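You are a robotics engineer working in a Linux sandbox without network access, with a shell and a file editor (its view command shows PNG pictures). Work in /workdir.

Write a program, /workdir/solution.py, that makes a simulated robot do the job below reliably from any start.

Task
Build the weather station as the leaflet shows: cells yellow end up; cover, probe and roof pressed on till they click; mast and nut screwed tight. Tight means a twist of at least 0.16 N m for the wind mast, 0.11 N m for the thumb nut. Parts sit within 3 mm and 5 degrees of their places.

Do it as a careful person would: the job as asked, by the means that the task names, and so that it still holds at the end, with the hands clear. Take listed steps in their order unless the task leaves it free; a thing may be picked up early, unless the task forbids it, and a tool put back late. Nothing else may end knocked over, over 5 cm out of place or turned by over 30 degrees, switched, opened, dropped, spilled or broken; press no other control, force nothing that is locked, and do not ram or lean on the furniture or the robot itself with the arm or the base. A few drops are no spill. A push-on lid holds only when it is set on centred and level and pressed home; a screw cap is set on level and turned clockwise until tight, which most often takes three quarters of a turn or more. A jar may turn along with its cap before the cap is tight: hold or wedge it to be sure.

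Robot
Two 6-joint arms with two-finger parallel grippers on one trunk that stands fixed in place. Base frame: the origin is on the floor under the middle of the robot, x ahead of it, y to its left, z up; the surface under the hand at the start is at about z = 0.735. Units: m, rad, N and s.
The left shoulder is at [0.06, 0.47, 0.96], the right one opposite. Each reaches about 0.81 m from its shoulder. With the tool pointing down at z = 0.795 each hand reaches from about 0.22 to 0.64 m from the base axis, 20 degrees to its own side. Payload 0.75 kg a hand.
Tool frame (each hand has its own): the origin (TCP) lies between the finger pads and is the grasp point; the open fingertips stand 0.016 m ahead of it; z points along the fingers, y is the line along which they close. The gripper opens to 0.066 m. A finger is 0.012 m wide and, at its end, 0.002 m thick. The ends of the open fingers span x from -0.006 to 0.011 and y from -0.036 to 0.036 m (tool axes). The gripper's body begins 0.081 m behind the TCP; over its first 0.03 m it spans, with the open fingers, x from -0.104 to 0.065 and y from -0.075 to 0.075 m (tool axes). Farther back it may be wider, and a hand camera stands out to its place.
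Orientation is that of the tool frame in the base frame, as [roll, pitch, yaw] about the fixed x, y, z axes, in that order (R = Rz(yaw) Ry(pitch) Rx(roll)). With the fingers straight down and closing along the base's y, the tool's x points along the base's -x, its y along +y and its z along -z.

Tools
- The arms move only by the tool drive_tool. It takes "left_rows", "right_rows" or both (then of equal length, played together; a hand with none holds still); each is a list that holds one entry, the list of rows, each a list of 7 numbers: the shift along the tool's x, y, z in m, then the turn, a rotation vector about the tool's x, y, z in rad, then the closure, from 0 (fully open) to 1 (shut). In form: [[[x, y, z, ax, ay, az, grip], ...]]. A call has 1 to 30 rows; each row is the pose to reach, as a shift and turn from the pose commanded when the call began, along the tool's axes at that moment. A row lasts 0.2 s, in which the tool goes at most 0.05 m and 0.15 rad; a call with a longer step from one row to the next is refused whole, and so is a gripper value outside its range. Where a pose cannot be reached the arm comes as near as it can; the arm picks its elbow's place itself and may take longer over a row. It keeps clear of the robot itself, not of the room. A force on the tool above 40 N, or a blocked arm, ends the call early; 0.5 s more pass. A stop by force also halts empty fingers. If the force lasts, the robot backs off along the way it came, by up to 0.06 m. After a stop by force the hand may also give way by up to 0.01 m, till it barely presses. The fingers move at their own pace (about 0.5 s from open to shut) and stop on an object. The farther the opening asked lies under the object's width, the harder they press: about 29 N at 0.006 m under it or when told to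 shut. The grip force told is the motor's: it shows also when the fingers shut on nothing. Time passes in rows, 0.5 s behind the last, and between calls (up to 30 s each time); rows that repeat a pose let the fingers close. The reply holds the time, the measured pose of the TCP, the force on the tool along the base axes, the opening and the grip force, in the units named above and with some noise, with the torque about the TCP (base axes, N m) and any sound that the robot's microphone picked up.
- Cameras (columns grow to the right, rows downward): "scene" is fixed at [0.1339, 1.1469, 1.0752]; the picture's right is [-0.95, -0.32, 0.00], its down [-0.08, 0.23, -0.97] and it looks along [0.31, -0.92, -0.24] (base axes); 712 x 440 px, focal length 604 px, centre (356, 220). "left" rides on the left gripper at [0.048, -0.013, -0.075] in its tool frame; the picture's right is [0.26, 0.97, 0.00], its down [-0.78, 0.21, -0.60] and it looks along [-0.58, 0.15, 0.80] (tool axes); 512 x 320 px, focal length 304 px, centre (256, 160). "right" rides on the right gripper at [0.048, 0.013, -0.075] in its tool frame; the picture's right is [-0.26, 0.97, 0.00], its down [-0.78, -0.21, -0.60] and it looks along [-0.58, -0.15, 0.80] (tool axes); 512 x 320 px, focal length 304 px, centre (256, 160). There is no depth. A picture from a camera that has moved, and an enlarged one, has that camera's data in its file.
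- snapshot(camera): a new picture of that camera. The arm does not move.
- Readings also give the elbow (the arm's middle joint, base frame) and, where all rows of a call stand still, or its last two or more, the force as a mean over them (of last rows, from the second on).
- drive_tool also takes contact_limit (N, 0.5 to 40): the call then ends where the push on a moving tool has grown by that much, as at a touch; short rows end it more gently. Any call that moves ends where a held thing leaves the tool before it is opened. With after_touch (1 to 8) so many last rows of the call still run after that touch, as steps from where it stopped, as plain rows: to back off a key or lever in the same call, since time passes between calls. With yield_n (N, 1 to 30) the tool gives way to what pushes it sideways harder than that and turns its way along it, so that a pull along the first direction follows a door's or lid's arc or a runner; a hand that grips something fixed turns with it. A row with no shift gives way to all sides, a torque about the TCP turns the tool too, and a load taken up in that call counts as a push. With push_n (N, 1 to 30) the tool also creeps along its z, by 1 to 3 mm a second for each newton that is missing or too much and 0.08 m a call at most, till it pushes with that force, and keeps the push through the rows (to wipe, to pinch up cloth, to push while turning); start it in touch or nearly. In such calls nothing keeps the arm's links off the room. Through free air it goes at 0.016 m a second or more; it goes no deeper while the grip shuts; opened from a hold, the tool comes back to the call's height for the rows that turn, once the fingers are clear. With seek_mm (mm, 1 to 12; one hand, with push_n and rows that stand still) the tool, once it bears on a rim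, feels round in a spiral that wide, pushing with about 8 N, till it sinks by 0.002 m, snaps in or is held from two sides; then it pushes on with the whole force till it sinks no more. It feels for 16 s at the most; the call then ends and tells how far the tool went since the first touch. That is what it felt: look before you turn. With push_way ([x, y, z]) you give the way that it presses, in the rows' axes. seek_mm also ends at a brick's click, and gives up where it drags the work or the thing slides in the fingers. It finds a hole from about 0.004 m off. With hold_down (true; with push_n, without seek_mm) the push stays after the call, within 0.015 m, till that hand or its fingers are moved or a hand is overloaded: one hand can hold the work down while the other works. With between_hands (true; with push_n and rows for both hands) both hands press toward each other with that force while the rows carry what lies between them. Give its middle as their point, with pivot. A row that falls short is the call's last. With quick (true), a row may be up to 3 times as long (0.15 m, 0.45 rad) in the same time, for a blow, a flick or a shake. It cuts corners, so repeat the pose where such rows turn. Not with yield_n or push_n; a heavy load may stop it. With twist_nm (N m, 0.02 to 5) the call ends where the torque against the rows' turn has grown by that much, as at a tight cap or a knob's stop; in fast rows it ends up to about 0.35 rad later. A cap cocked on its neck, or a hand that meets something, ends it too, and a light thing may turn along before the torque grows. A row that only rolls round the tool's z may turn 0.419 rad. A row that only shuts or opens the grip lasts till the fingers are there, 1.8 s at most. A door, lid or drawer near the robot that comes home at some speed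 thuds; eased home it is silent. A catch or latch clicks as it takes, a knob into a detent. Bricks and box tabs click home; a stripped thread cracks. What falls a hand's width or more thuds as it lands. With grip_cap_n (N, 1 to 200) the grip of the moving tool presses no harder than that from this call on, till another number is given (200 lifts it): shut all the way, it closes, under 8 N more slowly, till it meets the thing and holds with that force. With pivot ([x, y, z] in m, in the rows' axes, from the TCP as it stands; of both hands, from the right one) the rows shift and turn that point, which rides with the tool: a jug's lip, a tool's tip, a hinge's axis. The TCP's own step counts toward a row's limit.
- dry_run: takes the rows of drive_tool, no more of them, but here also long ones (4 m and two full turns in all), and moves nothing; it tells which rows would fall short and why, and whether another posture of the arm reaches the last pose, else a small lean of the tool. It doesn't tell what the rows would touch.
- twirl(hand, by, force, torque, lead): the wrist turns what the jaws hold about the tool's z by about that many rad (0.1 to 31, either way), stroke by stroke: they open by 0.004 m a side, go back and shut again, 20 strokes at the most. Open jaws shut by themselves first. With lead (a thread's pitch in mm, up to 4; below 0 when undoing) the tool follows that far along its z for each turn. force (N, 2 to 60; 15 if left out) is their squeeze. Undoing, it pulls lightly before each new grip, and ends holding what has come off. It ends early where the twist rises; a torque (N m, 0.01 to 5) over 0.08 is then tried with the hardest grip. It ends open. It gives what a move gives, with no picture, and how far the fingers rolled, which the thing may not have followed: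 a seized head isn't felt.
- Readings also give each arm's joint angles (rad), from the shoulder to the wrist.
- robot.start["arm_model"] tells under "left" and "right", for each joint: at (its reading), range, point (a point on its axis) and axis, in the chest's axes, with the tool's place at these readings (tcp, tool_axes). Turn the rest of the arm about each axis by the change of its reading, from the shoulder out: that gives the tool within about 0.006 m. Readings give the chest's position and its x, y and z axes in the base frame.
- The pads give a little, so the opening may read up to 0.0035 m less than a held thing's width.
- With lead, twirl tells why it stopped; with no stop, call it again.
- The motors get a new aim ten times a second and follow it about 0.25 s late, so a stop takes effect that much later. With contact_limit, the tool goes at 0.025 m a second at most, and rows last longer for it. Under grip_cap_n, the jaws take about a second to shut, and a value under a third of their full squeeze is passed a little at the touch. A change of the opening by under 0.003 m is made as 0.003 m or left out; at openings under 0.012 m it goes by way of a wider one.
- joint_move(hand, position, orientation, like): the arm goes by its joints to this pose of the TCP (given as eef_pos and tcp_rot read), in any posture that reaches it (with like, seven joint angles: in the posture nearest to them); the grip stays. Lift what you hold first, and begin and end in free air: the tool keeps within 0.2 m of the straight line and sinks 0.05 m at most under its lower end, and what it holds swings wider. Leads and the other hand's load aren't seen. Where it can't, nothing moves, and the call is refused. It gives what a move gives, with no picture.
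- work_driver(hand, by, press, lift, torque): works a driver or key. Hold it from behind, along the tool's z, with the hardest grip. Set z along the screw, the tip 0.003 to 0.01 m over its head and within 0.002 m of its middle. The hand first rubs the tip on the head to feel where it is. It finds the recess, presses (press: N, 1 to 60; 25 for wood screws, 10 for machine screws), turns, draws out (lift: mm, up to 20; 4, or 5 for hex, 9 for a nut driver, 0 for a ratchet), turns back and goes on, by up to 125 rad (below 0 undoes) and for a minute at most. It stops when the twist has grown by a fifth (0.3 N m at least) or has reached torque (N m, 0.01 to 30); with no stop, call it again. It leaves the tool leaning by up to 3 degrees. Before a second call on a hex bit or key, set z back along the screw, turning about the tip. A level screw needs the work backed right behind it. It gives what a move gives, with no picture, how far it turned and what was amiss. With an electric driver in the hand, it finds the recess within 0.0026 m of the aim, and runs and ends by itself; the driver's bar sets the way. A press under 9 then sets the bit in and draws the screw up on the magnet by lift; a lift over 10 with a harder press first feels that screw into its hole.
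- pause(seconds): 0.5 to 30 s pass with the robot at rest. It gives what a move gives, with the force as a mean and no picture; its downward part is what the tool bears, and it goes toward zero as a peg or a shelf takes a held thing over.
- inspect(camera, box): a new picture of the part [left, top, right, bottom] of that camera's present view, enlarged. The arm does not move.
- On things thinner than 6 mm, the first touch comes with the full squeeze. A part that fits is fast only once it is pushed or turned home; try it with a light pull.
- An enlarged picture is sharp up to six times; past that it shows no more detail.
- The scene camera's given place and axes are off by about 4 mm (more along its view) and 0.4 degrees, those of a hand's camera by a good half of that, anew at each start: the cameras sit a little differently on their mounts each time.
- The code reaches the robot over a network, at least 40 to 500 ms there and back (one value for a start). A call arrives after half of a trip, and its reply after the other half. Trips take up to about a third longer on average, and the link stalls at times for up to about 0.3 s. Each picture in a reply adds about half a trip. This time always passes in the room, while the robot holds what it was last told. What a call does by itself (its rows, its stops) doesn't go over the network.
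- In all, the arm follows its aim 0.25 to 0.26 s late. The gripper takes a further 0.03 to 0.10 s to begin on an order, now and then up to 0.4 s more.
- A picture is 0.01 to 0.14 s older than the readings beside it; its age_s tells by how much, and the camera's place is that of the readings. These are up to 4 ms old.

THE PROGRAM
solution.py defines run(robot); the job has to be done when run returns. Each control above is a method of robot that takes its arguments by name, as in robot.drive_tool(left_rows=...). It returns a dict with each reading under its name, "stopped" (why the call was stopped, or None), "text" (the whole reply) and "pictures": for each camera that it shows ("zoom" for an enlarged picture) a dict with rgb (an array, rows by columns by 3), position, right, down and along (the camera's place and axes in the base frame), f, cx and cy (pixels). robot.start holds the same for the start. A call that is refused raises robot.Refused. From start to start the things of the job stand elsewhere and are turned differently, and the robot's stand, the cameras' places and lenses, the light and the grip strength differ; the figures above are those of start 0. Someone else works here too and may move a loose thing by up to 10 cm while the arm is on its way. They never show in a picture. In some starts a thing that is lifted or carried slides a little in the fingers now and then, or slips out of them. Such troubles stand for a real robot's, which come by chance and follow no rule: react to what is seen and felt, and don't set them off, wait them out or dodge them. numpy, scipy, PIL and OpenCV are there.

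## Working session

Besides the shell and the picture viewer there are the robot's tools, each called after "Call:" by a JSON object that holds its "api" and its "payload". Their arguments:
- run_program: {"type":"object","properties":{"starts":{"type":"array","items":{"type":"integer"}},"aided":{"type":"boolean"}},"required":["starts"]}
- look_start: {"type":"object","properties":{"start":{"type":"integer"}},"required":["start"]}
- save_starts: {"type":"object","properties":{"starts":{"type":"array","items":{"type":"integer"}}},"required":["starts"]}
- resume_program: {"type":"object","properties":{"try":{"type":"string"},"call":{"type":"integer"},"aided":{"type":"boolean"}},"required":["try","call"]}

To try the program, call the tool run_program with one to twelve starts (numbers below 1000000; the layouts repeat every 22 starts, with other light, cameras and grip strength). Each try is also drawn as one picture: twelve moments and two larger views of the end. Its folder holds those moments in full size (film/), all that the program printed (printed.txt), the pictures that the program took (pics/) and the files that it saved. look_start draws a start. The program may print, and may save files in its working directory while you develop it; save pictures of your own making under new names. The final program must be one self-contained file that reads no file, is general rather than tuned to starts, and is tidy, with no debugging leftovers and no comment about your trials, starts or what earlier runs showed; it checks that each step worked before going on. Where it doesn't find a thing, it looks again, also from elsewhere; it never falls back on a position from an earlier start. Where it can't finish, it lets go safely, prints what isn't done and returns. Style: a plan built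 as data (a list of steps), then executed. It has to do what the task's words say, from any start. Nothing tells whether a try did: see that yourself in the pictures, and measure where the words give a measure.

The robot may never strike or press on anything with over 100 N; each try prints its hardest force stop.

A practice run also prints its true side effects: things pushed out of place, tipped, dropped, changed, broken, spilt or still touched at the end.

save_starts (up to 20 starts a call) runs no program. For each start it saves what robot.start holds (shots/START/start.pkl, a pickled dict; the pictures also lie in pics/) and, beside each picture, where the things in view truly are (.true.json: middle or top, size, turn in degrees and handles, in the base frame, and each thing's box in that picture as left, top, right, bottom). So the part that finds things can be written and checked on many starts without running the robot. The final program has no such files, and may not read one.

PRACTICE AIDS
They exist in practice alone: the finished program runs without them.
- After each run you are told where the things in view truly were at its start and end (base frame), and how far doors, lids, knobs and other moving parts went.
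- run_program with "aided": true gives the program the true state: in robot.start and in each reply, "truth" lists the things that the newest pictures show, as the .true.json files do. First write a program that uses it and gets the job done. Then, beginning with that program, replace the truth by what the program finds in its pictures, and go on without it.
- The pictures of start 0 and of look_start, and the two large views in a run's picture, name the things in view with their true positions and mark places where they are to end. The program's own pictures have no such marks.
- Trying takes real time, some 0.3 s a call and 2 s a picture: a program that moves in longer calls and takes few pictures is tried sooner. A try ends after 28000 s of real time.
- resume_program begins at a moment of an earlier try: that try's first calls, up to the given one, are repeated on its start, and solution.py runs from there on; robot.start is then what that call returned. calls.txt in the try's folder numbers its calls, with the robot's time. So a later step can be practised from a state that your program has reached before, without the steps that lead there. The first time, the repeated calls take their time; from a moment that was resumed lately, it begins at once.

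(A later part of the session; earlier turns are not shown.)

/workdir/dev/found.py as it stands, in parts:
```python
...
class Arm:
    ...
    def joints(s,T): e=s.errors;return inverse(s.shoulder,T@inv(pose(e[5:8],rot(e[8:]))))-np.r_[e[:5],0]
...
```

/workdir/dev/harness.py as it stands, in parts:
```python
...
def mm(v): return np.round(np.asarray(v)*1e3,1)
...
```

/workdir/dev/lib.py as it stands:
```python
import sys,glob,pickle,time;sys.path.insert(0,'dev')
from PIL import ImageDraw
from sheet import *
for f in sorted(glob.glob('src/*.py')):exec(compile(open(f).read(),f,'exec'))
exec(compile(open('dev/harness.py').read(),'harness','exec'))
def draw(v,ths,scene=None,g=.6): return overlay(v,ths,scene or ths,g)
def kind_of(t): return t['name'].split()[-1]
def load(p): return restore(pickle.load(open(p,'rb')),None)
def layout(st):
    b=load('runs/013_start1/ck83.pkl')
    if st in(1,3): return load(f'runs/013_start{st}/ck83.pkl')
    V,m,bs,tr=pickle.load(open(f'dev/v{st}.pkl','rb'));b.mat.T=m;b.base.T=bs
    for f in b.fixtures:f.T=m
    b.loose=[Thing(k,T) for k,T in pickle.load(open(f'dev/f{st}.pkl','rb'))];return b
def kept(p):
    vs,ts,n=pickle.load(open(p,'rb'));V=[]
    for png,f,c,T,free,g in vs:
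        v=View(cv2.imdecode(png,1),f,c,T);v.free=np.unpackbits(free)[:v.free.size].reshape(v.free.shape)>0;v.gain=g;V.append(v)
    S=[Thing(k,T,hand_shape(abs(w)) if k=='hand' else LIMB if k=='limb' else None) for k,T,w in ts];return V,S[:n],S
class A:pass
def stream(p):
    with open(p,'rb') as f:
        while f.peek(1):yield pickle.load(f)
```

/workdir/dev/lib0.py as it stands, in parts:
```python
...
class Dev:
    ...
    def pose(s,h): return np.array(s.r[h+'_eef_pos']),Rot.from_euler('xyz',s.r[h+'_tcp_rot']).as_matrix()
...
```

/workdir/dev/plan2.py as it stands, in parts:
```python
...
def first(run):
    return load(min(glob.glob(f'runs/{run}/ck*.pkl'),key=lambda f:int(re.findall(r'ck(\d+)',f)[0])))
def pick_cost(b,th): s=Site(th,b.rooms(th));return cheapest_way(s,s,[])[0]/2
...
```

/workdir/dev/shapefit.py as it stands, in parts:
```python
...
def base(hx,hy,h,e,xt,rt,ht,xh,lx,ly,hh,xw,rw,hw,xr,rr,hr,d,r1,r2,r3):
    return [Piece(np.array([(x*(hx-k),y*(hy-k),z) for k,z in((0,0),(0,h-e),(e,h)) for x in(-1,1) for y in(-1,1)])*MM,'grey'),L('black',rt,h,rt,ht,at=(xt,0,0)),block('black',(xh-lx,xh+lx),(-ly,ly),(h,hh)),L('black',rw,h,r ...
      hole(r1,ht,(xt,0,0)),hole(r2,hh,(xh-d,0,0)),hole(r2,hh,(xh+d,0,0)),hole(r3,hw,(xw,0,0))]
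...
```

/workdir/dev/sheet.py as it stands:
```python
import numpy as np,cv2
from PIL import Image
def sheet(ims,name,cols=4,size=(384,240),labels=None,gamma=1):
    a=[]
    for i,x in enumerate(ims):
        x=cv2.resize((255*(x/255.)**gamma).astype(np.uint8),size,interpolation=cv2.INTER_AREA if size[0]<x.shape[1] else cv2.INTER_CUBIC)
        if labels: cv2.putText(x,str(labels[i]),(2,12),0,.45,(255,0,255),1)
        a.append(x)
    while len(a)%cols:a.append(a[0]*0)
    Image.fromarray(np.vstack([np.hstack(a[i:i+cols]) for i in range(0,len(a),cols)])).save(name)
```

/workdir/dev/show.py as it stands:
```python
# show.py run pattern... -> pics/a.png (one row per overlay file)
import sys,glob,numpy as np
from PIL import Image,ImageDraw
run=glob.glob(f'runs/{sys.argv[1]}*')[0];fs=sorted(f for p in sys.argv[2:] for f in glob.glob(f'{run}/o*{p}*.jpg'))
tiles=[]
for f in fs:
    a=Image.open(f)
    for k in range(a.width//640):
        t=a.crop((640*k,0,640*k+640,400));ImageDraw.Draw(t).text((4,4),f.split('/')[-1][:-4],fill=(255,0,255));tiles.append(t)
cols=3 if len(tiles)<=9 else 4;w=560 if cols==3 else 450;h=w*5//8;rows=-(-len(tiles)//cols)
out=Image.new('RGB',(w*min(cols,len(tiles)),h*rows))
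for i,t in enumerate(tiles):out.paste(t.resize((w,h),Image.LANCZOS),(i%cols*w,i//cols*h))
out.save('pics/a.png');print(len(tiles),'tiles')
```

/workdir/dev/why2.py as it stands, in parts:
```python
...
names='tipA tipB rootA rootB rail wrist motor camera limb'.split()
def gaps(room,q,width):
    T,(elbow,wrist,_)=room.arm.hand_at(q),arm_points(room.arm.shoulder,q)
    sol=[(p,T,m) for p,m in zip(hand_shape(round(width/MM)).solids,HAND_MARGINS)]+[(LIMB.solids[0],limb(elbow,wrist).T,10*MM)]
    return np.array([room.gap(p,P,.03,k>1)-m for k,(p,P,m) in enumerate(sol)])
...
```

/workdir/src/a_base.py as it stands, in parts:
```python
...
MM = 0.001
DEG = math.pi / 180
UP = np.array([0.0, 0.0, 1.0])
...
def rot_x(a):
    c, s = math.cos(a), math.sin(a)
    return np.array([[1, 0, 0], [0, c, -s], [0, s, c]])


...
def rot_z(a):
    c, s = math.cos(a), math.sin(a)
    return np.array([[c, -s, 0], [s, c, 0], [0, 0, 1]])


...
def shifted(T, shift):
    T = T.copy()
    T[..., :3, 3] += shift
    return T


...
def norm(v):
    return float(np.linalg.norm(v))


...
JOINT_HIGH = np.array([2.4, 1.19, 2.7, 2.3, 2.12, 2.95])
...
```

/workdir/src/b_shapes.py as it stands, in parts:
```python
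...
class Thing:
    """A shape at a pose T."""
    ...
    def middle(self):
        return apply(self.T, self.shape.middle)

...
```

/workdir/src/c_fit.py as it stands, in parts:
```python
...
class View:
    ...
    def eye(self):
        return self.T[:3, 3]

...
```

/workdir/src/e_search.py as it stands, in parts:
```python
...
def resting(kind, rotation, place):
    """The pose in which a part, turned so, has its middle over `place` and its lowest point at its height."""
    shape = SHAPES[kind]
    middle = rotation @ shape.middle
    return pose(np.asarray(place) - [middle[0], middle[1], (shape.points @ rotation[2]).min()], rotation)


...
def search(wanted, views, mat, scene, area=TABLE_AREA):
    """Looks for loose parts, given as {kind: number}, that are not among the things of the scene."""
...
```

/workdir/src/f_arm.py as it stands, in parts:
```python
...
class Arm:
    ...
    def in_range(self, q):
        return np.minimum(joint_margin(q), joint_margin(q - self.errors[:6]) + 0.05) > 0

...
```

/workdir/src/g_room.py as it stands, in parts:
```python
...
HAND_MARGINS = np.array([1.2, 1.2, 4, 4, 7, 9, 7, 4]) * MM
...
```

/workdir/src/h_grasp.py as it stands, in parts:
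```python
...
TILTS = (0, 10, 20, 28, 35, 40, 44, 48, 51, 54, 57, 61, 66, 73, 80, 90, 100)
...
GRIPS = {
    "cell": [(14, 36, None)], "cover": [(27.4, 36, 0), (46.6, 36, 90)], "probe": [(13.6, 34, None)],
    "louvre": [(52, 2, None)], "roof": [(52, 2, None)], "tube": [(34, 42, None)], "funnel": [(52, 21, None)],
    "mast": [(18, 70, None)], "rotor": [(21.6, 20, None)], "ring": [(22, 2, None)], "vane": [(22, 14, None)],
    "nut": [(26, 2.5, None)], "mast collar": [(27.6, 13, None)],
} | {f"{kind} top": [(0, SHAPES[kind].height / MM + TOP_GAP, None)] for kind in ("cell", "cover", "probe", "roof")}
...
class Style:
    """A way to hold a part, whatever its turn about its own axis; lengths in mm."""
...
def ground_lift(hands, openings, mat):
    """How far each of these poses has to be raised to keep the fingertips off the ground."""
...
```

```bash
cd /workdir && export OMP_NUM_THREADS=1 OPENBLAS_NUM_THREADS=1 && cat > dev/why3.py <<'E'
exec(open('dev/why2.py').read())
M=np.r_[HAND_MARGINS,10*MM]
def scan(b,th,low,tilts,azs,rolls=(0,180)):
    rooms=b.rooms(th);span=GRIPS[th.kind][0][0];res=[]
    for arm in b.arms:
      for tilt in tilts:
        for roll in rolls:
          st=Style(tilt*DEG,roll*DEG,span,low,None)
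          H=np.array([pose(th.T[:3,3],rot_z(a*DEG))@st.grip for a in azs]);H=shifted(H,ground_lift(H,np.full(len(H),st.opening),b.mat)[:,None]*UP);Q=arm.joints(H)
          for a,q,ok,h in zip(azs,Q,arm.in_range(Q),H):
            if ok and q[1]>JOINT_HIGH[1]-.12:
                g=gaps(rooms[arm],q,st.opening)+M;res.append(((g/M).min(),arm.name,tilt,roll,a,names[(g/M).argmin()],q[1],q[2],g))
    return sorted(res,key=lambda r:-r[0])
if sys.argv[0].endswith('why3.py'):
 for lim in (1.19,1.21):
  JOINT_HIGH[1]=lim
  for run,kind,xy,low in (('039_start31','louvre',(.626,.068),2),('039_start31','louvre',(.626,.068),4),('039_start30','vane',(.634,.037),14),('039_start30','vane',(.634,.037),17)):
    b=first(run);th=min((t for t in b.loose if t.kind==kind),key=lambda t:norm(t.middle[:2]-xy))
    for tilts,azs,rolls in ((TILTS,np.arange(-120,121,7.5),(0,180)),(range(24,60),range(-90,91,2),(0,180)),(range(24,60),range(-90,91,2),(-7,7,173,187))):
      for r in scan(b,th,low,tilts,azs,rolls)[:2]: print(lim,kind,low,f'  {r[0]:.2f}',*r[1:6],f'q2={r[6]:.3f} q3={r[7]:.2f}',mm(r[8]))
E
time python3 dev/why3.py
```

```text
1.19 louvre 2   -0.67 left 40 180 -15.0 motor q2=1.142 q3=0.84 [-0.5 10.1  7.3 10.7 11.7 10.  -4.7 30.  30. ]
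1.19 louvre 2   -0.93 left 35 180 -22.5 motor q2=1.158 q3=0.76 [ 0.4 17.  10.5 17.8 21.8 16.3 -6.5 30.  30. ]
1.19 louvre 2   0.14 left 37 180 -12 motor q2=1.186 q3=0.72 [ 2.  11.4  7.4 12.  15.3 13.9  1.  30.  30. ]
1.19 louvre 2   0.07 left 38 180 -10 motor q2=1.190 q3=0.72 [ 2.2  9.9  6.3 10.5 12.9 13.   0.5 30.  30. ]
1.19 louvre 2   0.56 left 36 173 -14 motor q2=1.185 q3=0.71 [ 8.  10.3 10.4 10.9 14.6 13.8  3.9 30.  30. ]
1.19 louvre 2   0.47 left 37 173 -12 motor q2=1.186 q3=0.72 [ 8.3  8.7  9.7  9.2 11.9 13.4  3.3 30.  30. ]
1.19 louvre 4   -0.01 left 40 180 -7.5 motor q2=1.186 q3=0.74 [ 3.3  9.1  4.1  7.5  9.9 11.4 -0.1 30.  30. ]
1.19 louvre 4   -0.10 left 35 180 -15.0 motor q2=1.188 q3=0.69 [ 3.4 15.6 11.9 16.1 20.8 17.8 -0.7 30.  30. ]
1.19 louvre 4   0.37 left 37 180 -12 motor q2=1.182 q3=0.72 [ 3.7 13.   8.  13.6 16.5 15.2  2.6 30.  30. ]
1.19 louvre 4   0.29 left 38 180 -10 motor q2=1.185 q3=0.72 [ 3.4 11.6  7.5 11.7 14.1 14.5  2.1 30.  30. ]
1.19 louvre 4   0.69 left 36 173 -14 motor q2=1.182 q3=0.71 [ 8.9 11.2 11.  11.7 15.2 14.7  4.8 30.  30. ]
1.19 louvre 4   0.59 left 37 173 -12 motor q2=1.184 q3=0.72 [ 9.   9.6 10.5 10.1 12.6 14.1  4.2 30.  30. ]
1.19 vane 14   -1.06 left 44 180 -22.5 motor q2=1.179 q3=0.74 [ 8.6 18.2 11.1 16.4 15.3 12.8 -7.4 30.  30. ]
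1.19 vane 14   -1.23 left 54 0 -60.0 camera q2=1.184 q3=0.81 [30.   6.2 28.8 -4.7 -0.   5.6 30.  -4.9 30. ]
1.19 vane 14   -0.47 left 48 0 -56 camera q2=1.186 q3=0.75 [30.   8.8 28.3 -0.6  6.  11.1 30.  -1.9 30. ]
1.19 vane 14   -0.47 left 49 0 -56 camera q2=1.180 q3=0.77 [30.   8.2 28.3 -1.6  5.3 10.1 30.  -1.9 30. ]
1.19 vane 14   -0.51 left 46 7 -54 rootB q2=1.190 q3=0.72 [30.   6.4 30.  -2.   4.8 11.6 30.   0.1 30. ]
1.19 vane 14   -0.75 left 47 7 -54 rootB q2=1.181 q3=0.75 [30.   5.9 30.  -3.   4.   9.8 30.  -0.2 30. ]
1.19 vane 17   -0.50 left 51 0 -60.0 rootB q2=1.189 q3=0.76 [30.   8.7 30.  -2.   5.3  9.6 30.   0.9 30. ]
1.19 vane 17   -0.96 left 44 180 -22.5 motor q2=1.173 q3=0.75 [11.3 19.8 13.7 17.5 17.4 14.9 -6.7 30.  30. ]
1.19 vane 17   -0.47 left 49 0 -56 camera q2=1.173 q3=0.77 [30.  10.2 29.1 -0.7  7.6 12.3 30.  -1.9 30. ]
1.19 vane 17   -0.47 left 48 0 -56 camera q2=1.180 q3=0.75 [30.  10.4 29.6  0.2  8.3 13.2 30.  -1.9 30. ]
1.19 vane 17   -0.33 left 46 7 -54 rootB q2=1.183 q3=0.73 [30.   8.3 30.  -1.3  6.9 13.4 30.   0.3 30. ]
1.19 vane 17   -0.38 left 52 -7 -60 rootB q2=1.185 q3=0.78 [30.  10.9 27.8 -1.5  7.7 10.1 30.  -1.4 30. ]
1.21 louvre 2   -0.11 left 35 180 -15.0 motor q2=1.192 q3=0.69 [ 1.8 14.  10.7 14.6 19.6 16.4 -0.8 30.  30. ]
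1.21 louvre 2   -0.23 left 40 180 -7.5 motor q2=1.190 q3=0.74 [ 1.5  7.4  3.6  6.4  8.6 10.1 -1.6 30.  30. ]
1.21 louvre 2   0.39 left 36 180 -12 motor q2=1.198 q3=0.69 [ 2.7 12.3  7.7 12.9 16.9 15.2  2.7 30.  30. ]
1.21 louvre 2   0.31 left 37 180 -10 motor q2=1.200 q3=0.69 [ 2.4 10.8  7.3 11.4 14.5 13.9  2.2 30.  30. ]
1.21 louvre 2   0.81 left 35 173 -14 motor q2=1.198 q3=0.68 [ 8.6 11.2 11.2 11.7 16.1 14.9  5.7 30.  30. ]
1.21 louvre 2   0.71 left 36 173 -12 motor q2=1.198 q3=0.68 [ 8.9  9.6 10.7 10.1 13.4 14.6  5.  30.  30. ]
1.21 louvre 4   -0.01 left 40 180 -7.5 motor q2=1.186 q3=0.74 [ 3.3  9.1  4.1  7.5  9.9 11.4 -0.1 30.  30. ]
1.21 louvre 4   -0.10 left 35 180 -15.0 motor q2=1.188 q3=0.69 [ 3.4 15.6 11.9 16.1 20.8 17.8 -0.7 30.  30. ]
1.21 louvre 4   0.69 left 36 180 -10 motor q2=1.208 q3=0.66 [ 4.7 12.8  8.2 13.5 17.2 16.5  4.8 30.  30. ]
1.21 louvre 4   0.54 left 37 180 -10 motor q2=1.196 q3=0.69 [ 4.  12.5  7.9 13.  15.7 15.5  3.8 30.  30. ]
1.21 louvre 4   0.98 left 35 173 -12 motor q2=1.209 q3=0.65 [10.4 11.3 11.8 11.7 15.6 16.4  6.9 30.  30. ]
1.21 louvre 4   0.94 left 34 173 -14 motor q2=1.210 q3=0.64 [ 9.9 12.8 12.2 13.2 18.3 17.1  6.6 30.  30. ]
1.21 vane 14   -0.64 left 51 0 -60.0 rootB q2=1.196 q3=0.76 [30.   7.5 30.  -2.6  3.1  7.4 30.  -1.4 30. ]
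1.21 vane 14   -1.06 left 44 180 -22.5 motor q2=1.179 q3=0.74 [ 8.6 18.2 11.1 16.4 15.3 12.8 -7.4 30.  30. ]
1.21 vane 14   -0.33 left 47 0 -58 rootB q2=1.208 q3=0.69 [30.   8.6 30.  -1.3  7.1 12.7 30.   1.8 30. ]
1.21 vane 14   -0.47 left 47 0 -56 camera q2=1.194 q3=0.72 [30.   9.3 29.1  0.4  7.1 12.6 30.  -1.9 30. ]
1.21 vane 14   -0.28 left 45 7 -54 rootB q2=1.199 q3=0.69 [30.   6.6 30.  -1.1  6.  12.4 30.   0.3 30. ]
1.21 vane 14   -0.37 left 49 -7 -60 camera q2=1.209 q3=0.71 [30.  10.1 27.6  0.5  8.9 12.2 30.  -1.5 30. ]
1.21 vane 17   -0.19 left 48 0 -60.0 rootB q2=1.209 q3=0.69 [30.   9.9 30.  -0.8  8.2 13.2 30.   4.5 30. ]
1.21 vane 17   -0.50 left 51 0 -60.0 rootB q2=1.189 q3=0.76 [30.   8.7 30.  -2.   5.3  9.6 30.   0.9 30. ]
1.21 vane 17   -0.14 left 47 0 -58 rootB q2=1.201 q3=0.70 [30.  11.1 30.  -0.5  9.1 14.8 30.   1.8 30. ]
1.21 vane 17   -0.19 left 48 0 -60 rootB q2=1.209 q3=0.69 [30.   9.9 30.  -0.8  8.2 13.2 30.   4.5 30. ]
1.21 vane 17   0.11 left 44 7 -54 rootB q2=1.204 q3=0.66 [30.   9.4 30.   0.4  8.8 15.8 30.   0.8 30. ]
1.21 vane 17   0.05 left 51 -7 -62 rootB q2=1.207 q3=0.72 [30.  11.9 30.   0.2  9.5 11.8 30.   1.2 30. ]
real	0m33.619s
user	0m33.374s
sys	0m0.076s
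```

```bash
cd /workdir && export OMP_NUM_THREADS=1 OPENBLAS_NUM_THREADS=1 && cat > dev/why4.py <<'E'
exec(open('dev/plan2.py').read())
b=first(sys.argv[1]);b.loose=[];B0=b.base.T.copy();print(np.round(B0[:3,3],3))
for kind,R in (('louvre',np.eye(3)),('ring',np.eye(3)),('vane',rot_z(1.4)),('cover',rot_z(.8)@rot_x(90*DEG))):
  for dx in (.085,.1):
    for s in (0,.025,.04,.07):
        b.base.T=shifted(B0,(-s,0,0));row=[]
        for y in np.arange(-.09,.16,.03):
            th=Thing(kind,resting(kind,R,(B0[0,3]+dx,y,B0[2,3])));row.append(pick_cost(b,th))
        print(f'{kind:7s}',dx,f'{s:.3f}',' '.join(f'{c:5.1f}' for c in row),flush=True)
E
time python3 dev/why4.py 039_start30
```

```text
[0.54 0.05 0.74]
louvre  0.085 0.000   4.6   inf   inf   inf   inf   inf   4.1   2.9   1.1
louvre  0.085 0.025   3.4   2.9   inf   inf   inf   3.2   2.6   1.0   0.7
louvre  0.085 0.040   3.4   2.0   inf   inf   inf   2.5   1.5   0.9   0.6
louvre  0.085 0.070   1.9   1.6   2.4   inf   2.6   1.7   1.2   0.9   0.6
louvre  0.1 0.000   2.8   inf   inf   inf   inf   inf   inf   2.5   1.2
louvre  0.1 0.025   2.1   2.9   inf   inf   inf   inf   1.9   1.4   0.9
louvre  0.1 0.040   2.1   2.2   inf   inf   inf   3.0   1.7   1.2   0.9
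louvre  0.1 0.070   2.1   2.1   3.5   inf   4.4   2.2   1.5   1.1   0.9
ring    0.085 0.000   2.6   inf   inf   inf   inf   inf   4.1   2.0   1.0
ring    0.085 0.025   1.1   1.7   inf   inf   inf   3.2   2.0   1.0   0.7
ring    0.085 0.040   1.1   1.7   inf   inf   inf   2.5   1.5   0.9   0.6
ring    0.085 0.070   1.1   1.6   2.4   inf   2.6   1.7   1.2   0.9   0.6
ring    0.1 0.000   2.9   3.3   inf   inf   inf   inf   4.1   1.9   1.0
ring    0.1 0.025   2.8   2.4   inf   inf   inf   inf   1.9   1.4   0.9
ring    0.1 0.040   2.8   2.2   inf   inf   inf   3.0   1.7   1.2   0.9
ring    0.1 0.070   2.2   2.1   3.5   inf   4.4   2.2   1.5   1.1   0.9
vane    0.085 0.000   1.2   2.2   inf   inf   inf   inf   1.9   0.8   0.6
vane    0.085 0.025   1.0   1.6   3.6   inf   3.5   1.7   1.0   0.8   0.6
vane    0.085 0.040   1.0   1.5   3.1   inf   2.8   1.5   1.0   0.8   0.6
vane    0.085 0.070   1.0   1.5   2.3   3.6   2.1   1.4   1.0   0.8   0.6
vane    0.1 0.000   1.4   2.2   inf   inf   inf   4.3   2.0   1.1   0.7
vane    0.1 0.025   1.4   2.0   inf   inf   inf   2.0   1.3   1.0   0.7
vane    0.1 0.040   1.4   2.0   5.1   inf   4.0   1.9   1.3   1.0   0.7
vane    0.1 0.070   1.4   2.0   3.1   inf   2.8   1.8   1.3   1.0   0.7
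cover   0.085 0.000   3.7   4.4   5.4   inf   inf   inf   inf   inf   1.6
cover   0.085 0.025   3.0   2.9   4.3   inf   inf   3.6   2.2   1.0   0.7
cover   0.085 0.040   3.0   2.7   3.5   inf   4.4   2.1   1.4   1.0   0.7
cover   0.085 0.070   3.0   2.3   3.1   4.5   2.6   1.9   1.4   1.0   0.7
cover   0.1 0.000   2.4   4.2   inf   inf   inf   inf   inf   2.0   0.9
cover   0.1 0.025   2.4   3.1   inf   inf   inf   2.8   1.8   1.3   0.9
cover   0.1 0.040   2.4   3.1   4.1   inf   5.9   2.7   1.8   1.3   0.9
cover   0.1 0.070   2.4   3.1   3.2   4.6   3.4   2.2   1.8   1.3   0.9
real	0m24.301s
user	0m24.146s
sys	0m0.148s
```

```bash
cd /workdir && grep -H "TROUBLE" runs/039*/log.txt | cut -c1-170 | awk -F: '{k=$0; if(k!=p) print; p=k}' | uniq -c | head -70; grep -l "left the tool" runs/*/log.txt; grep -H "^measure" runs/039*/log.txt | python3 -c "
import sys,re
for l in sys.stdin:
    m=re.search(r'in hand \[(.*?)\]mm \[(.*?)\]deg',l);a=[float(x) for x in m[1].split()];b=[float(x) for x in m[2].split()]
    if max(map(abs,a))>4 or max(map(abs,b))>6: print(l[:230].strip())
"
```

```text
      1 runs/039_start22/log.txt:TROUBLE cell the cell is not where it was
      1 runs/039_start23/log.txt:TROUBLE tube the station is not where it was
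      1 runs/039_start24/log.txt:TROUBLE mast the left arm was stopped: stopped in row 7 (left hand): the held thing left the tool; the commanded pose is now the measured one
      1 runs/039_start24/log.txt:TROUBLE mast the mast is nowhere to be seen
      1 runs/039_start26/log.txt:TROUBLE louvre the louvre is not where it was
      1 runs/039_start26/log.txt:TROUBLE rotor the rotor does not go in
      1 runs/039_start26/log.txt:TROUBLE rotor the station is not where it was
      1 runs/039_start26/log.txt:TROUBLE rotor the rotor does not go in
      1 runs/039_start27/log.txt:TROUBLE louvre the louvre is not where it was
      1 runs/039_start27/log.txt:TROUBLE louvre the station is not where it was
      1 runs/039_start27/log.txt:TROUBLE mast the fingers did not get the mast
      1 runs/039_start27/log.txt:TROUBLE vane no hand can bring the vane to its place
      1 runs/039_start27/log.txt:TROUBLE vane the station's base is nowhere to be seen
      1 runs/039_start27/log.txt:TROUBLE vane no hand can bring the vane to its place
      1 runs/039_start27/log.txt:TROUBLE vane the station's base is nowhere to be seen
      1 runs/039_start27/log.txt:TROUBLE vane no hand can bring the vane to its place
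      1 runs/039_start28/log.txt:TROUBLE louvre the station is not where it was
      1 runs/039_start29/log.txt:TROUBLE louvre the louvre is not where it was
      1 runs/039_start29/log.txt:TROUBLE rotor the rotor does not go in
      1 runs/039_start29/log.txt:TROUBLE rotor the fingers cannot get at the rotor
      1 runs/039_start29/log.txt:TROUBLE rotor the rotor does not go in
      1 runs/039_start29/log.txt:TROUBLE rotor the rotor is not in its place
      1 runs/039_start29/log.txt:TROUBLE rotor the rotor is nowhere to be seen
      1 runs/039_start30/log.txt:TROUBLE ring the ring is not where it was
      1 runs/039_start30/log.txt:TROUBLE vane no hand can bring the vane to its place
      1 runs/039_start31/log.txt:TROUBLE louvre no hand can bring the louvre to its place
      1 runs/039_start32/log.txt:TROUBLE louvre the louvre is not where it was
      1 runs/039_start33/log.txt:TROUBLE cover the cover is not where it was
runs/032_start16/log.txt
runs/039_start24/log.txt
runs/039_start29/log.txt:measure (0.8, 148) 0.72 (0.6521739130434783, 30) [154, 141.36, 139.5] in hand [-1.2 -0.2  0.1]mm [-6.  -5.1 -6.9]deg open False
runs/039_start30/log.txt:measure (0.46994535519125685, 86) 0.26 (0.975, 78) [84, 78.12, 24.18] in hand [ 1.6 -0.2  0.5]mm [-2.3  6.6  2.5]deg open False
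```

```bash
cd /workdir && grep -vE "swoop|  low" runs/032_start16/log.txt | cut -c1-200 | head -30; sed -n '664,673p' runs/039_start24/calls.txt | cut -c1-300; export OMP_NUM_THREADS=1; python3 - <<'E'
exec(open('dev/lib.py').read())
for m in stream('runs/039_start24/motion.pkl'):
    if 640<m[0]<674: print(m[0],m[1],mm(m[4][:3,3]),m[5],m[6],mm(m[7]))
E
python3 dev/show.py 039_start24 0662 0666
```

```text
base [0.46, 0.78]
stock 16 {} [('rotor', np.float64(0.49)), ('cover', np.float64(0.39))]
== checkpoint 87 stock real=186 cpu=33 sim=145
#### step mast
examine mast (0.8174603174603174, 103) 0.67 [-0.4  1.1 -0.5]mm [ 0.   0.3 -0.7]deg [ 589.8 -219.8  835.5] 0.12
hold right 40.00 Style(tilt=0.6981317007977318, roll=0, span=18, low=70, azimuth=None, along=None, endwise=False) 0.52 direct
pre (1.0, 45) 1.00 [-0.6 -0.7 -0.1]mm [-0.1  0.  -0. ]deg
shut 16.60 18 [-0.6 -0.4 -0. ]mm [-0.  -0.2 -0. ]deg
  [102] {} stopped in row 6 (right hand): the held thing left the tool; the commanded pose is now the measured one stopped in row 6 (right hand): the held thing left the tool; the commanded pose is no
Traceback (most recent call last):
  File "solution.py", line 2341, in run
    b.put_on(step);b.check(step);checkpoint(b,'on '+step.part)
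    ~~~~~~~~^^^^^^
  File "solution.py", line 2083, in put_on
    arm = self.fetch(step)
  File "solution.py", line 2054, in fetch
    self.carry(hold.arm, [goal])
    ~~~~~~~~~~^^^^^^^^^^^^^^^^^^
  File "solution.py", line 2026, in carry
    self.go(arm, arm.joints(shifted(hand, UP * site.rise)))
    ~~~~~~~^^^^^^^^^^^^^^^^^^^^^^^^^^^^^^^^^^^^^^^^^^^^^^^^
  File "solution.py", line 1669, in go
    if not (self.try_going(arm, q) or self.park(arm.other) and self.try_going(arm, q)):
            ~~~~~~~~~~~~~~^^^^^^^^
  File "solution.py", line 1665, in try_going
    arm.follow([via for via in path for _ in range(2)], 0.7 if arm.load else 1.0)
    ~~~~~~~~~~^^^^^^^^^^^^^^^^^^^^^^^^^^^^^^^^^^^^^^^^^^^^^^^^^^^^^^^^^^^^^^^^^^^
  File "solution.py", line 1138, in follow
    raise Trouble(f"the {self.name} arm was stopped: {stopped}")
<run_path>.Trouble: the right arm was stopped: stopped in row 6 (right hand): the held thing left the tool; the commanded pose is now the measured one
664 1866.9 s drive_tool
665 1870.8 s drive_tool
666 1871.2 s snapshot
667 1874.7 s drive_tool
668 1878.4 s drive_tool
669 1879.8 s drive_tool
670 1882.8 s drive_tool
671 1884.5 s drive_tool
672 1886.0 s drive_tool
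673 1888.3 s drive_tool
641 right [526.3 -97.4 825.4] [-5.4 -7.2  4.8] [0.12 0.31 0.15] 29.4
642 right [526.4 -97.5 820.8] [-5.3 -8.   5.2] [0.14 0.29 0.09] 29.4
643 right [526.6 -97.2 820.7] [-6.3 -9.   5.8] [0.15 0.36 0.14] 16.6
644 right [527.6 -97.8 850.9] [ 7.8 10.1 -9.2] [-0.12 -0.26 -0.16] 16.6
646 right [356.6   6.6 794.4] [ -4.9 -12.4   3.1] [-0.05 -0.1   0.07] 16.6
647 right [357.1   5.  783.9] [ -3.7 -11.    3.5] [-0.31  0.01 -0.24] 16.6
648 right [357.3   9.9 779. ] [-1.2  0.4  3.4] [-0.17  0.08 -0.24] 16.6
649 right [357.4  10.3 778.9] [-0.6 -0.1  4.1] [-0.27  0.06 -0.28] 16.6
650 right [356.1   8.9 774.5] [-2.9 -7.8  3.6] [ 0.03 -0.07  0.11] 16.6
651 right [356.    9.  773.2] [-3.5 -7.7  6.3] [-0.26  0.01 -0.25] 16.6
652 right [356.    9.4 772.7] [-3.8 -8.   7.4] [-0.31 -0.06 -0.36] 16.6
653 right [356.    9.4 772.2] [-3.9 -9.1  7.3] [-0.24 -0.2  -0.3 ] 16.6
654 right [355.5   9.8 771.2] [-1.7 -2.1  6.4] [-0.29 -0.09 -0.37] 16.6
655 right [354.2   8.9 767.2] [ -3.5 -10.8   4.9] [ 0.09 -0.09  0.16] 29.4
656 right [354.9   8.9 796.5] [ 5.9 14.6 -8.4] [ 0.25 -0.01  0.22] 29.4
657 right [ 252.4 -462.6 1082. ] [7.  1.  4.7] [-0.03 -0.29  0.01] 29.4
658 left [323.7 125.5 866.3] [2.7 0.2 4.1] [-0.19  0.07 -0.22] 63.7
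661 left [ 71.4 -61.3 980.1] [-1.1 -1.3  4. ] [ 0.   -0.19  0.15] 63.7
663 left [ 71.3 -61.2 979.2] [2.  5.3 2.1] [-0.03 -0.13 -0.02] 29.8
665 left [350.1  -8.9 806.9] [ 2.6 -4.   3.2] [0.27 0.05 0.  ] 29.8
667 left [354.2 -10.4 770.6] [-0.1  0.9  4.7] [0.16 0.19 0.05] 29.8
668 left [354.2 -10.6 764.9] [-1.3  3.1  4.3] [0.11 0.09 0.02] 29.8
669 left [354.4 -10.5 764. ] [ 5.7 -9.4  8.4] [0.39 0.28 0.02] 16.6
670 left [354.4 -10.9 791.4] [-1.2  1.7  1. ] [ 0.05  0.02 -0.03] 0.0
671 left [355.9 -13.1 794.8] [-0.2  1.1 -6.5] [-0.21 -0.19 -0.03] 0.0
672 left [355.9 -13.1 794.8] [ 1.5 -4.2 -5. ] [-0.12 -0.12 -0.01] 30.1
673 left [352.9 -15.3 848.7] [ 1.9 -2.7 -5.6] [-0.19 -0.19 -0.03] 30.1
3 tiles
```

View /workdir/pics/a.png

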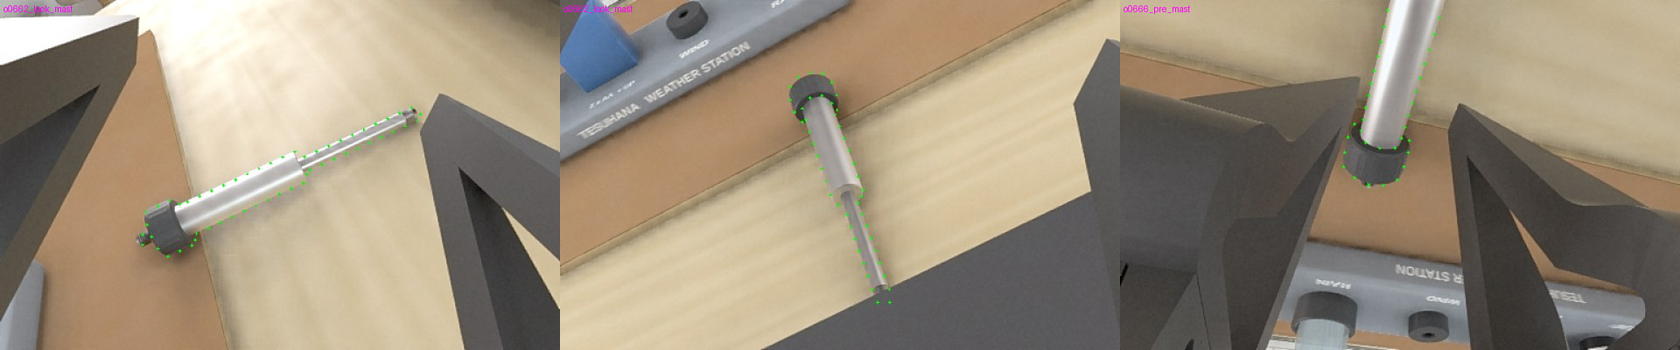

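View /workdir/runs/039_start24/film.png

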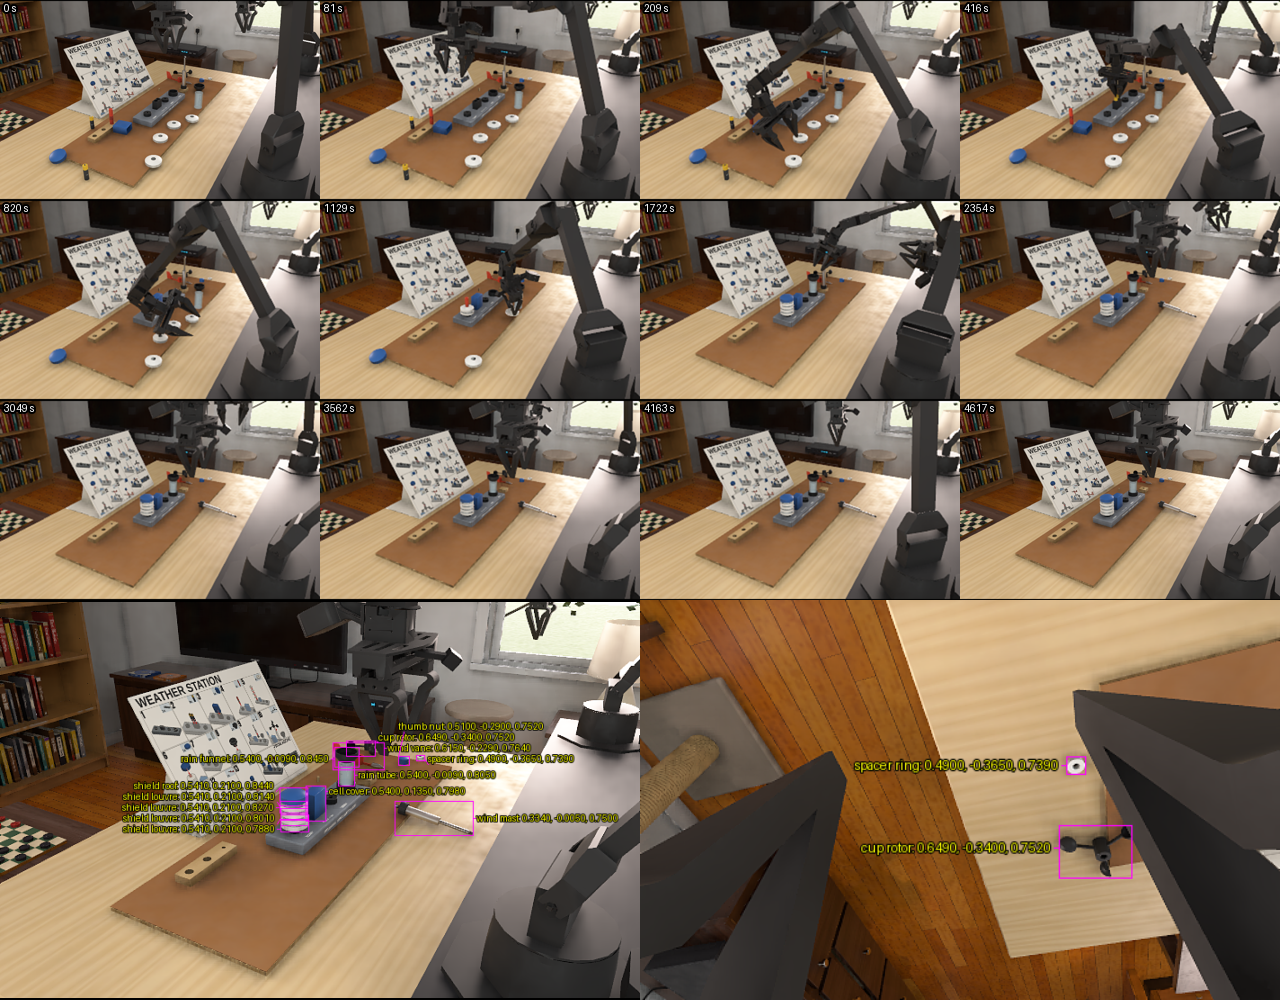

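View /workdir/runs/032_start16/film.png

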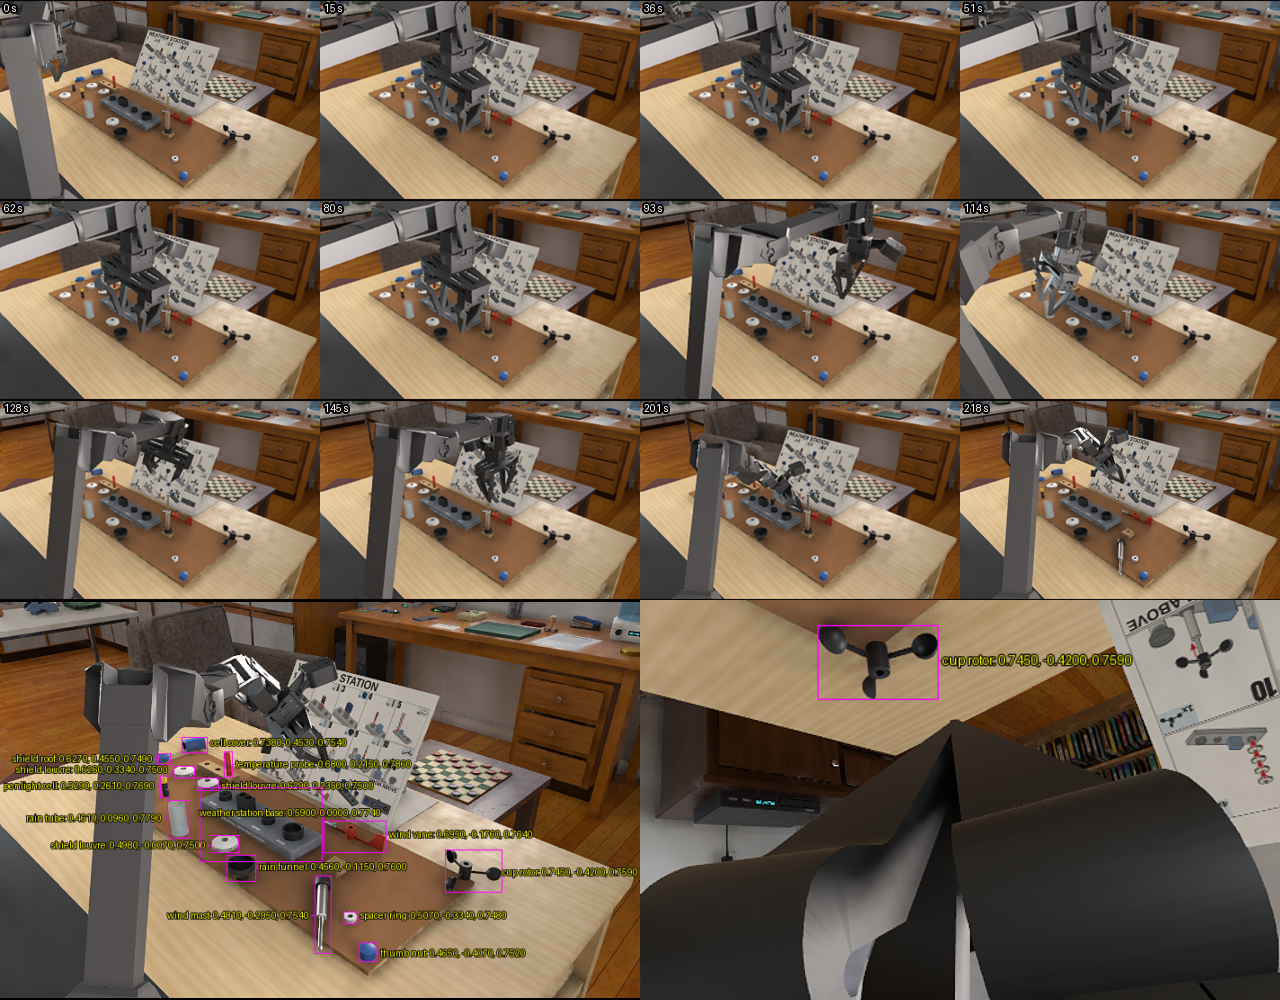

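```bash
cd /workdir && export OMP_NUM_THREADS=1; tail -8 runs/032_start16/calls.txt; python3 - <<'E'
exec(open('dev/lib.py').read())
for m in stream('runs/032_start16/motion.pkl'):
    if 96<m[0]: print(m[0],m[1],mm(m[4][:3,3]),m[5],m[6],mm(m[7]))
E
for s in $(seq 22 33); do echo -n "$s "; grep -vE "swoop|  low" runs/039_start$s/log.txt | sed -n '/step 11/,$p' | grep -m1 "^measure" | cut -c1-200; echo; done; cat dev/det.py dev/cal.py
```

```text
95 200.8 s drive_tool
96 201.1 s snapshot
97 204.8 s drive_tool
98 208.4 s drive_tool
99 212.0 s drive_tool
100 213.3 s drive_tool
101 215.3 s drive_tool
102 217.8 s drive_tool
97 right [ 589.1 -216.5  846.1] [1.  1.5 5. ] [-0.13  0.13 -0.21] 30.0
98 right [ 590.5 -216.5  842.7] [0.6 0.3 4.2] [-0.12  0.16 -0.28] 30.0
99 right [ 590.2 -216.9  841.5] [1.4 1.4 4.2] [-0.11  0.19 -0.24] 30.0
100 right [ 590.2 -216.7  841.3] [5.4 4.5 4.4] [-0.1   0.13 -0.23] 16.6
101 right [ 588.8 -217.2  868.3] [ 3.4  2.  -9.1] [ 0.13 -0.19  0.24] 16.6
102 right [ 571.4 -211.5  981.4] [6.2 6.4 3.2] [-0.08  0.22 -0.2 ] 0.0
22 measure (0.8632478632478633, 101) 0.78 (0.5531914893617021, 234) [106, 99.51, 100.44000000000001] in hand [-0.2 -0.3 -1.2]mm [0.  0.2 0.3]deg open False

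23 measure (0.9090909090909091, 110) 0.81 (0.4073107049608355, 156) [106, 93.0, 96.72] in hand [-0.5  1.3  0.6]mm [-0.6 -0.7  0.6]deg open False

24 
25 measure (0.8650793650793651, 109) 0.71 (0.61, 244) [110, 96.72, 99.51] in hand [-2.3  0.5 -0.1]mm [-0.1 -0.3 -0.1]deg open False

26 measure (0.8278688524590164, 101) 0.73 (0.6143958868894601, 239) [103, 96.72, 89.28] in hand [-0.7  0.9 -0.3]mm [-0.4  0.3 -0.4]deg open False

27 measure (0.8760330578512396, 106) 0.71 (0.5139664804469274, 184) [117, 108.81, 106.95] in hand [-0.5  0.8 -1.1]mm [ 0.1 -0.1  0.5]deg open False

28 measure (0.8833333333333333, 106) 0.72 (0.5486935866983373, 231) [113, 100.44000000000001, 98.58] in hand [0.7 1.1 0.7]mm [-0.4 -0.2  0.5]deg open False

29 measure (0.8861788617886179, 109) 0.76 (0.3269230769230769, 119) [110, 89.28, 95.79] in hand [-0.5 -2.3 -1.2]mm [ 0.2  0.4 -0.1]deg open False

30 measure (0.8032786885245902, 98) 0.56 (0.6175710594315246, 239) [85, 80.91000000000001, 81.84] in hand [ 0.1 -1.1 -0.7]mm [1.4 0.9 0.2]deg open False

31 
32 measure (0.8016528925619835, 97) 0.68 (0.5809248554913294, 201) [109, 105.09, 92.07000000000001] in hand [-0.9  0.5  0.2]mm [-0.1 -0.1 -0.2]deg open False

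33 measure (0.8780487804878049, 108) 0.67 (0.7017167381974249, 327) [106, 95.79, 88.35000000000001] in hand [ 0.6 -1.7  0.3]mm [ 0.4  0.1 -0.4]deg open False

exec(open('dev/lib.py').read())
class A:pass
WANT=dict(cell=2,cover=1,probe=1,louvre=4,roof=1,tube=1,funnel=1,mast=1,rotor=1,ring=1,vane=1,nut=1)
for st in sys.argv[1:]:
    V,m,b,tr=pickle.load(open(f'dev/v{st}.pkl','rb'));mat=Thing('mat',m);base=Thing('base',b);t0=time.time()
    F=search(WANT,V,mat,[base]+[Thing(k,m) for k in HOLDERS+['leaflet']])
    mm=[t['centre'] for t in tr if t['name']=='wind mast'][0];W=pose([mm[0],mm[1]+.225,.744],rot_z(-math.pi/2))@inv(m)
    out=[]
    for t in F:
        if t.rating>.6 and t.T[2,2]>.99:continue
        c=apply(W,apply(t.T,[-.005,0,.02]) if t.kind in('vane',) else apply(t.T,[0,0,t.shape.height/2]));cs=[x for x in tr if kind_of(x)==t.kind];x=min(cs,key=lambda x:norm(x['centre']-c)) if cs else None
        out.append(f"{t.kind}:{t.rating:.2f} "+(f"{'' if norm(c-x['centre'])<.003 or t.kind=='rotor' else np.round((c-x['centre'])*1e3).astype(int)}{'' if abs(lean(t.T)/DEG-x['tilt'])<4 else (round(lean(t.T)/DEG),x['tilt'])}" if x else f'?{c}'))
    print(st,len(F),'%.0fs'%(time.time()-t0),'missing',[k for k in WANT if sum(t.kind==k for t in F)<WANT[k]],'\n  '+' | '.join(out))
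    pickle.dump([(t.kind,t.T) for t in F],open(f'dev/f{st}.pkl','wb'))
exec(open('dev/lib.py').read())
class A:
    def __init__(s,n,m,sh,w): s.name=n;s.mount=m;s.shoulder=sh;s.errors=np.zeros(12);s.width=w
    def camera_at(s,q,e): return forward(s.shoulder,q+e[:6])@pose(e[6:9],rot(e[9:]))@s.mount
for st in sys.argv[1:]:
    run=glob.glob(f'runs/00[78]_start{st}')[0];C=pickle.load(open(run+'/cal.pkl','rb'));R=pickle.load(open(run+'/raw.pkl','rb'))
    arms=[A(n,C['mount'][i],C['sh'][i],R[20*i]['width']) for i,n in enumerate(HANDS)]
    V=[View(d['rgb'],d['f'],d['centre'],d['T'],arms[HANDS.index(d['hand'])],d['q']) for d in R];t0=time.time()
    for a in arms:
        vs=[v for v in V if v.arm is a];seat_camera(a,vs)
        free=~View(vs[0].rgb,vs[0].f,vs[0].centre,a.mount).cover([p.points for p in hand_shape(66).solids[:4]],3)
        for v in vs:v.free=free;v.T=a.camera_at(v.q,a.errors)
        g=balance(vs,.735);print(g,end=" ")
        for v in vs:v.gain=g
    tr=find_tracks(V);calibrate(arms,V,tr)
    m=[t['centre'] for t in C['truth'] if t['name']=='wind mast'][0];b=pose([m[0],m[1]+.225,.744],rot_z(-math.pi/2))
    mat,base=find_board(V,.735)
    def show():
        print(st,'mat',difference(b,mat.T)*np.r_[[1e3]*3,[57.3]*3],'base',difference(b,base.T)*np.r_[[1e3]*3,[57.3]*3],'%.0f'%(time.time()-t0))
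    for it in range(1):
        lev=turned(np.eye(4),swing(mat.T[:3,2],UP),mat.T[:3,3]);lev[2,3]+=.744-mat.T[2,3]
        calibrate(arms,V,tr,lev);mat,base=find_board(V,.735);show()
    pickle.dump((V,mat.T,base.T,C['truth']),open(f'dev/v{st}.pkl','wb'))
```

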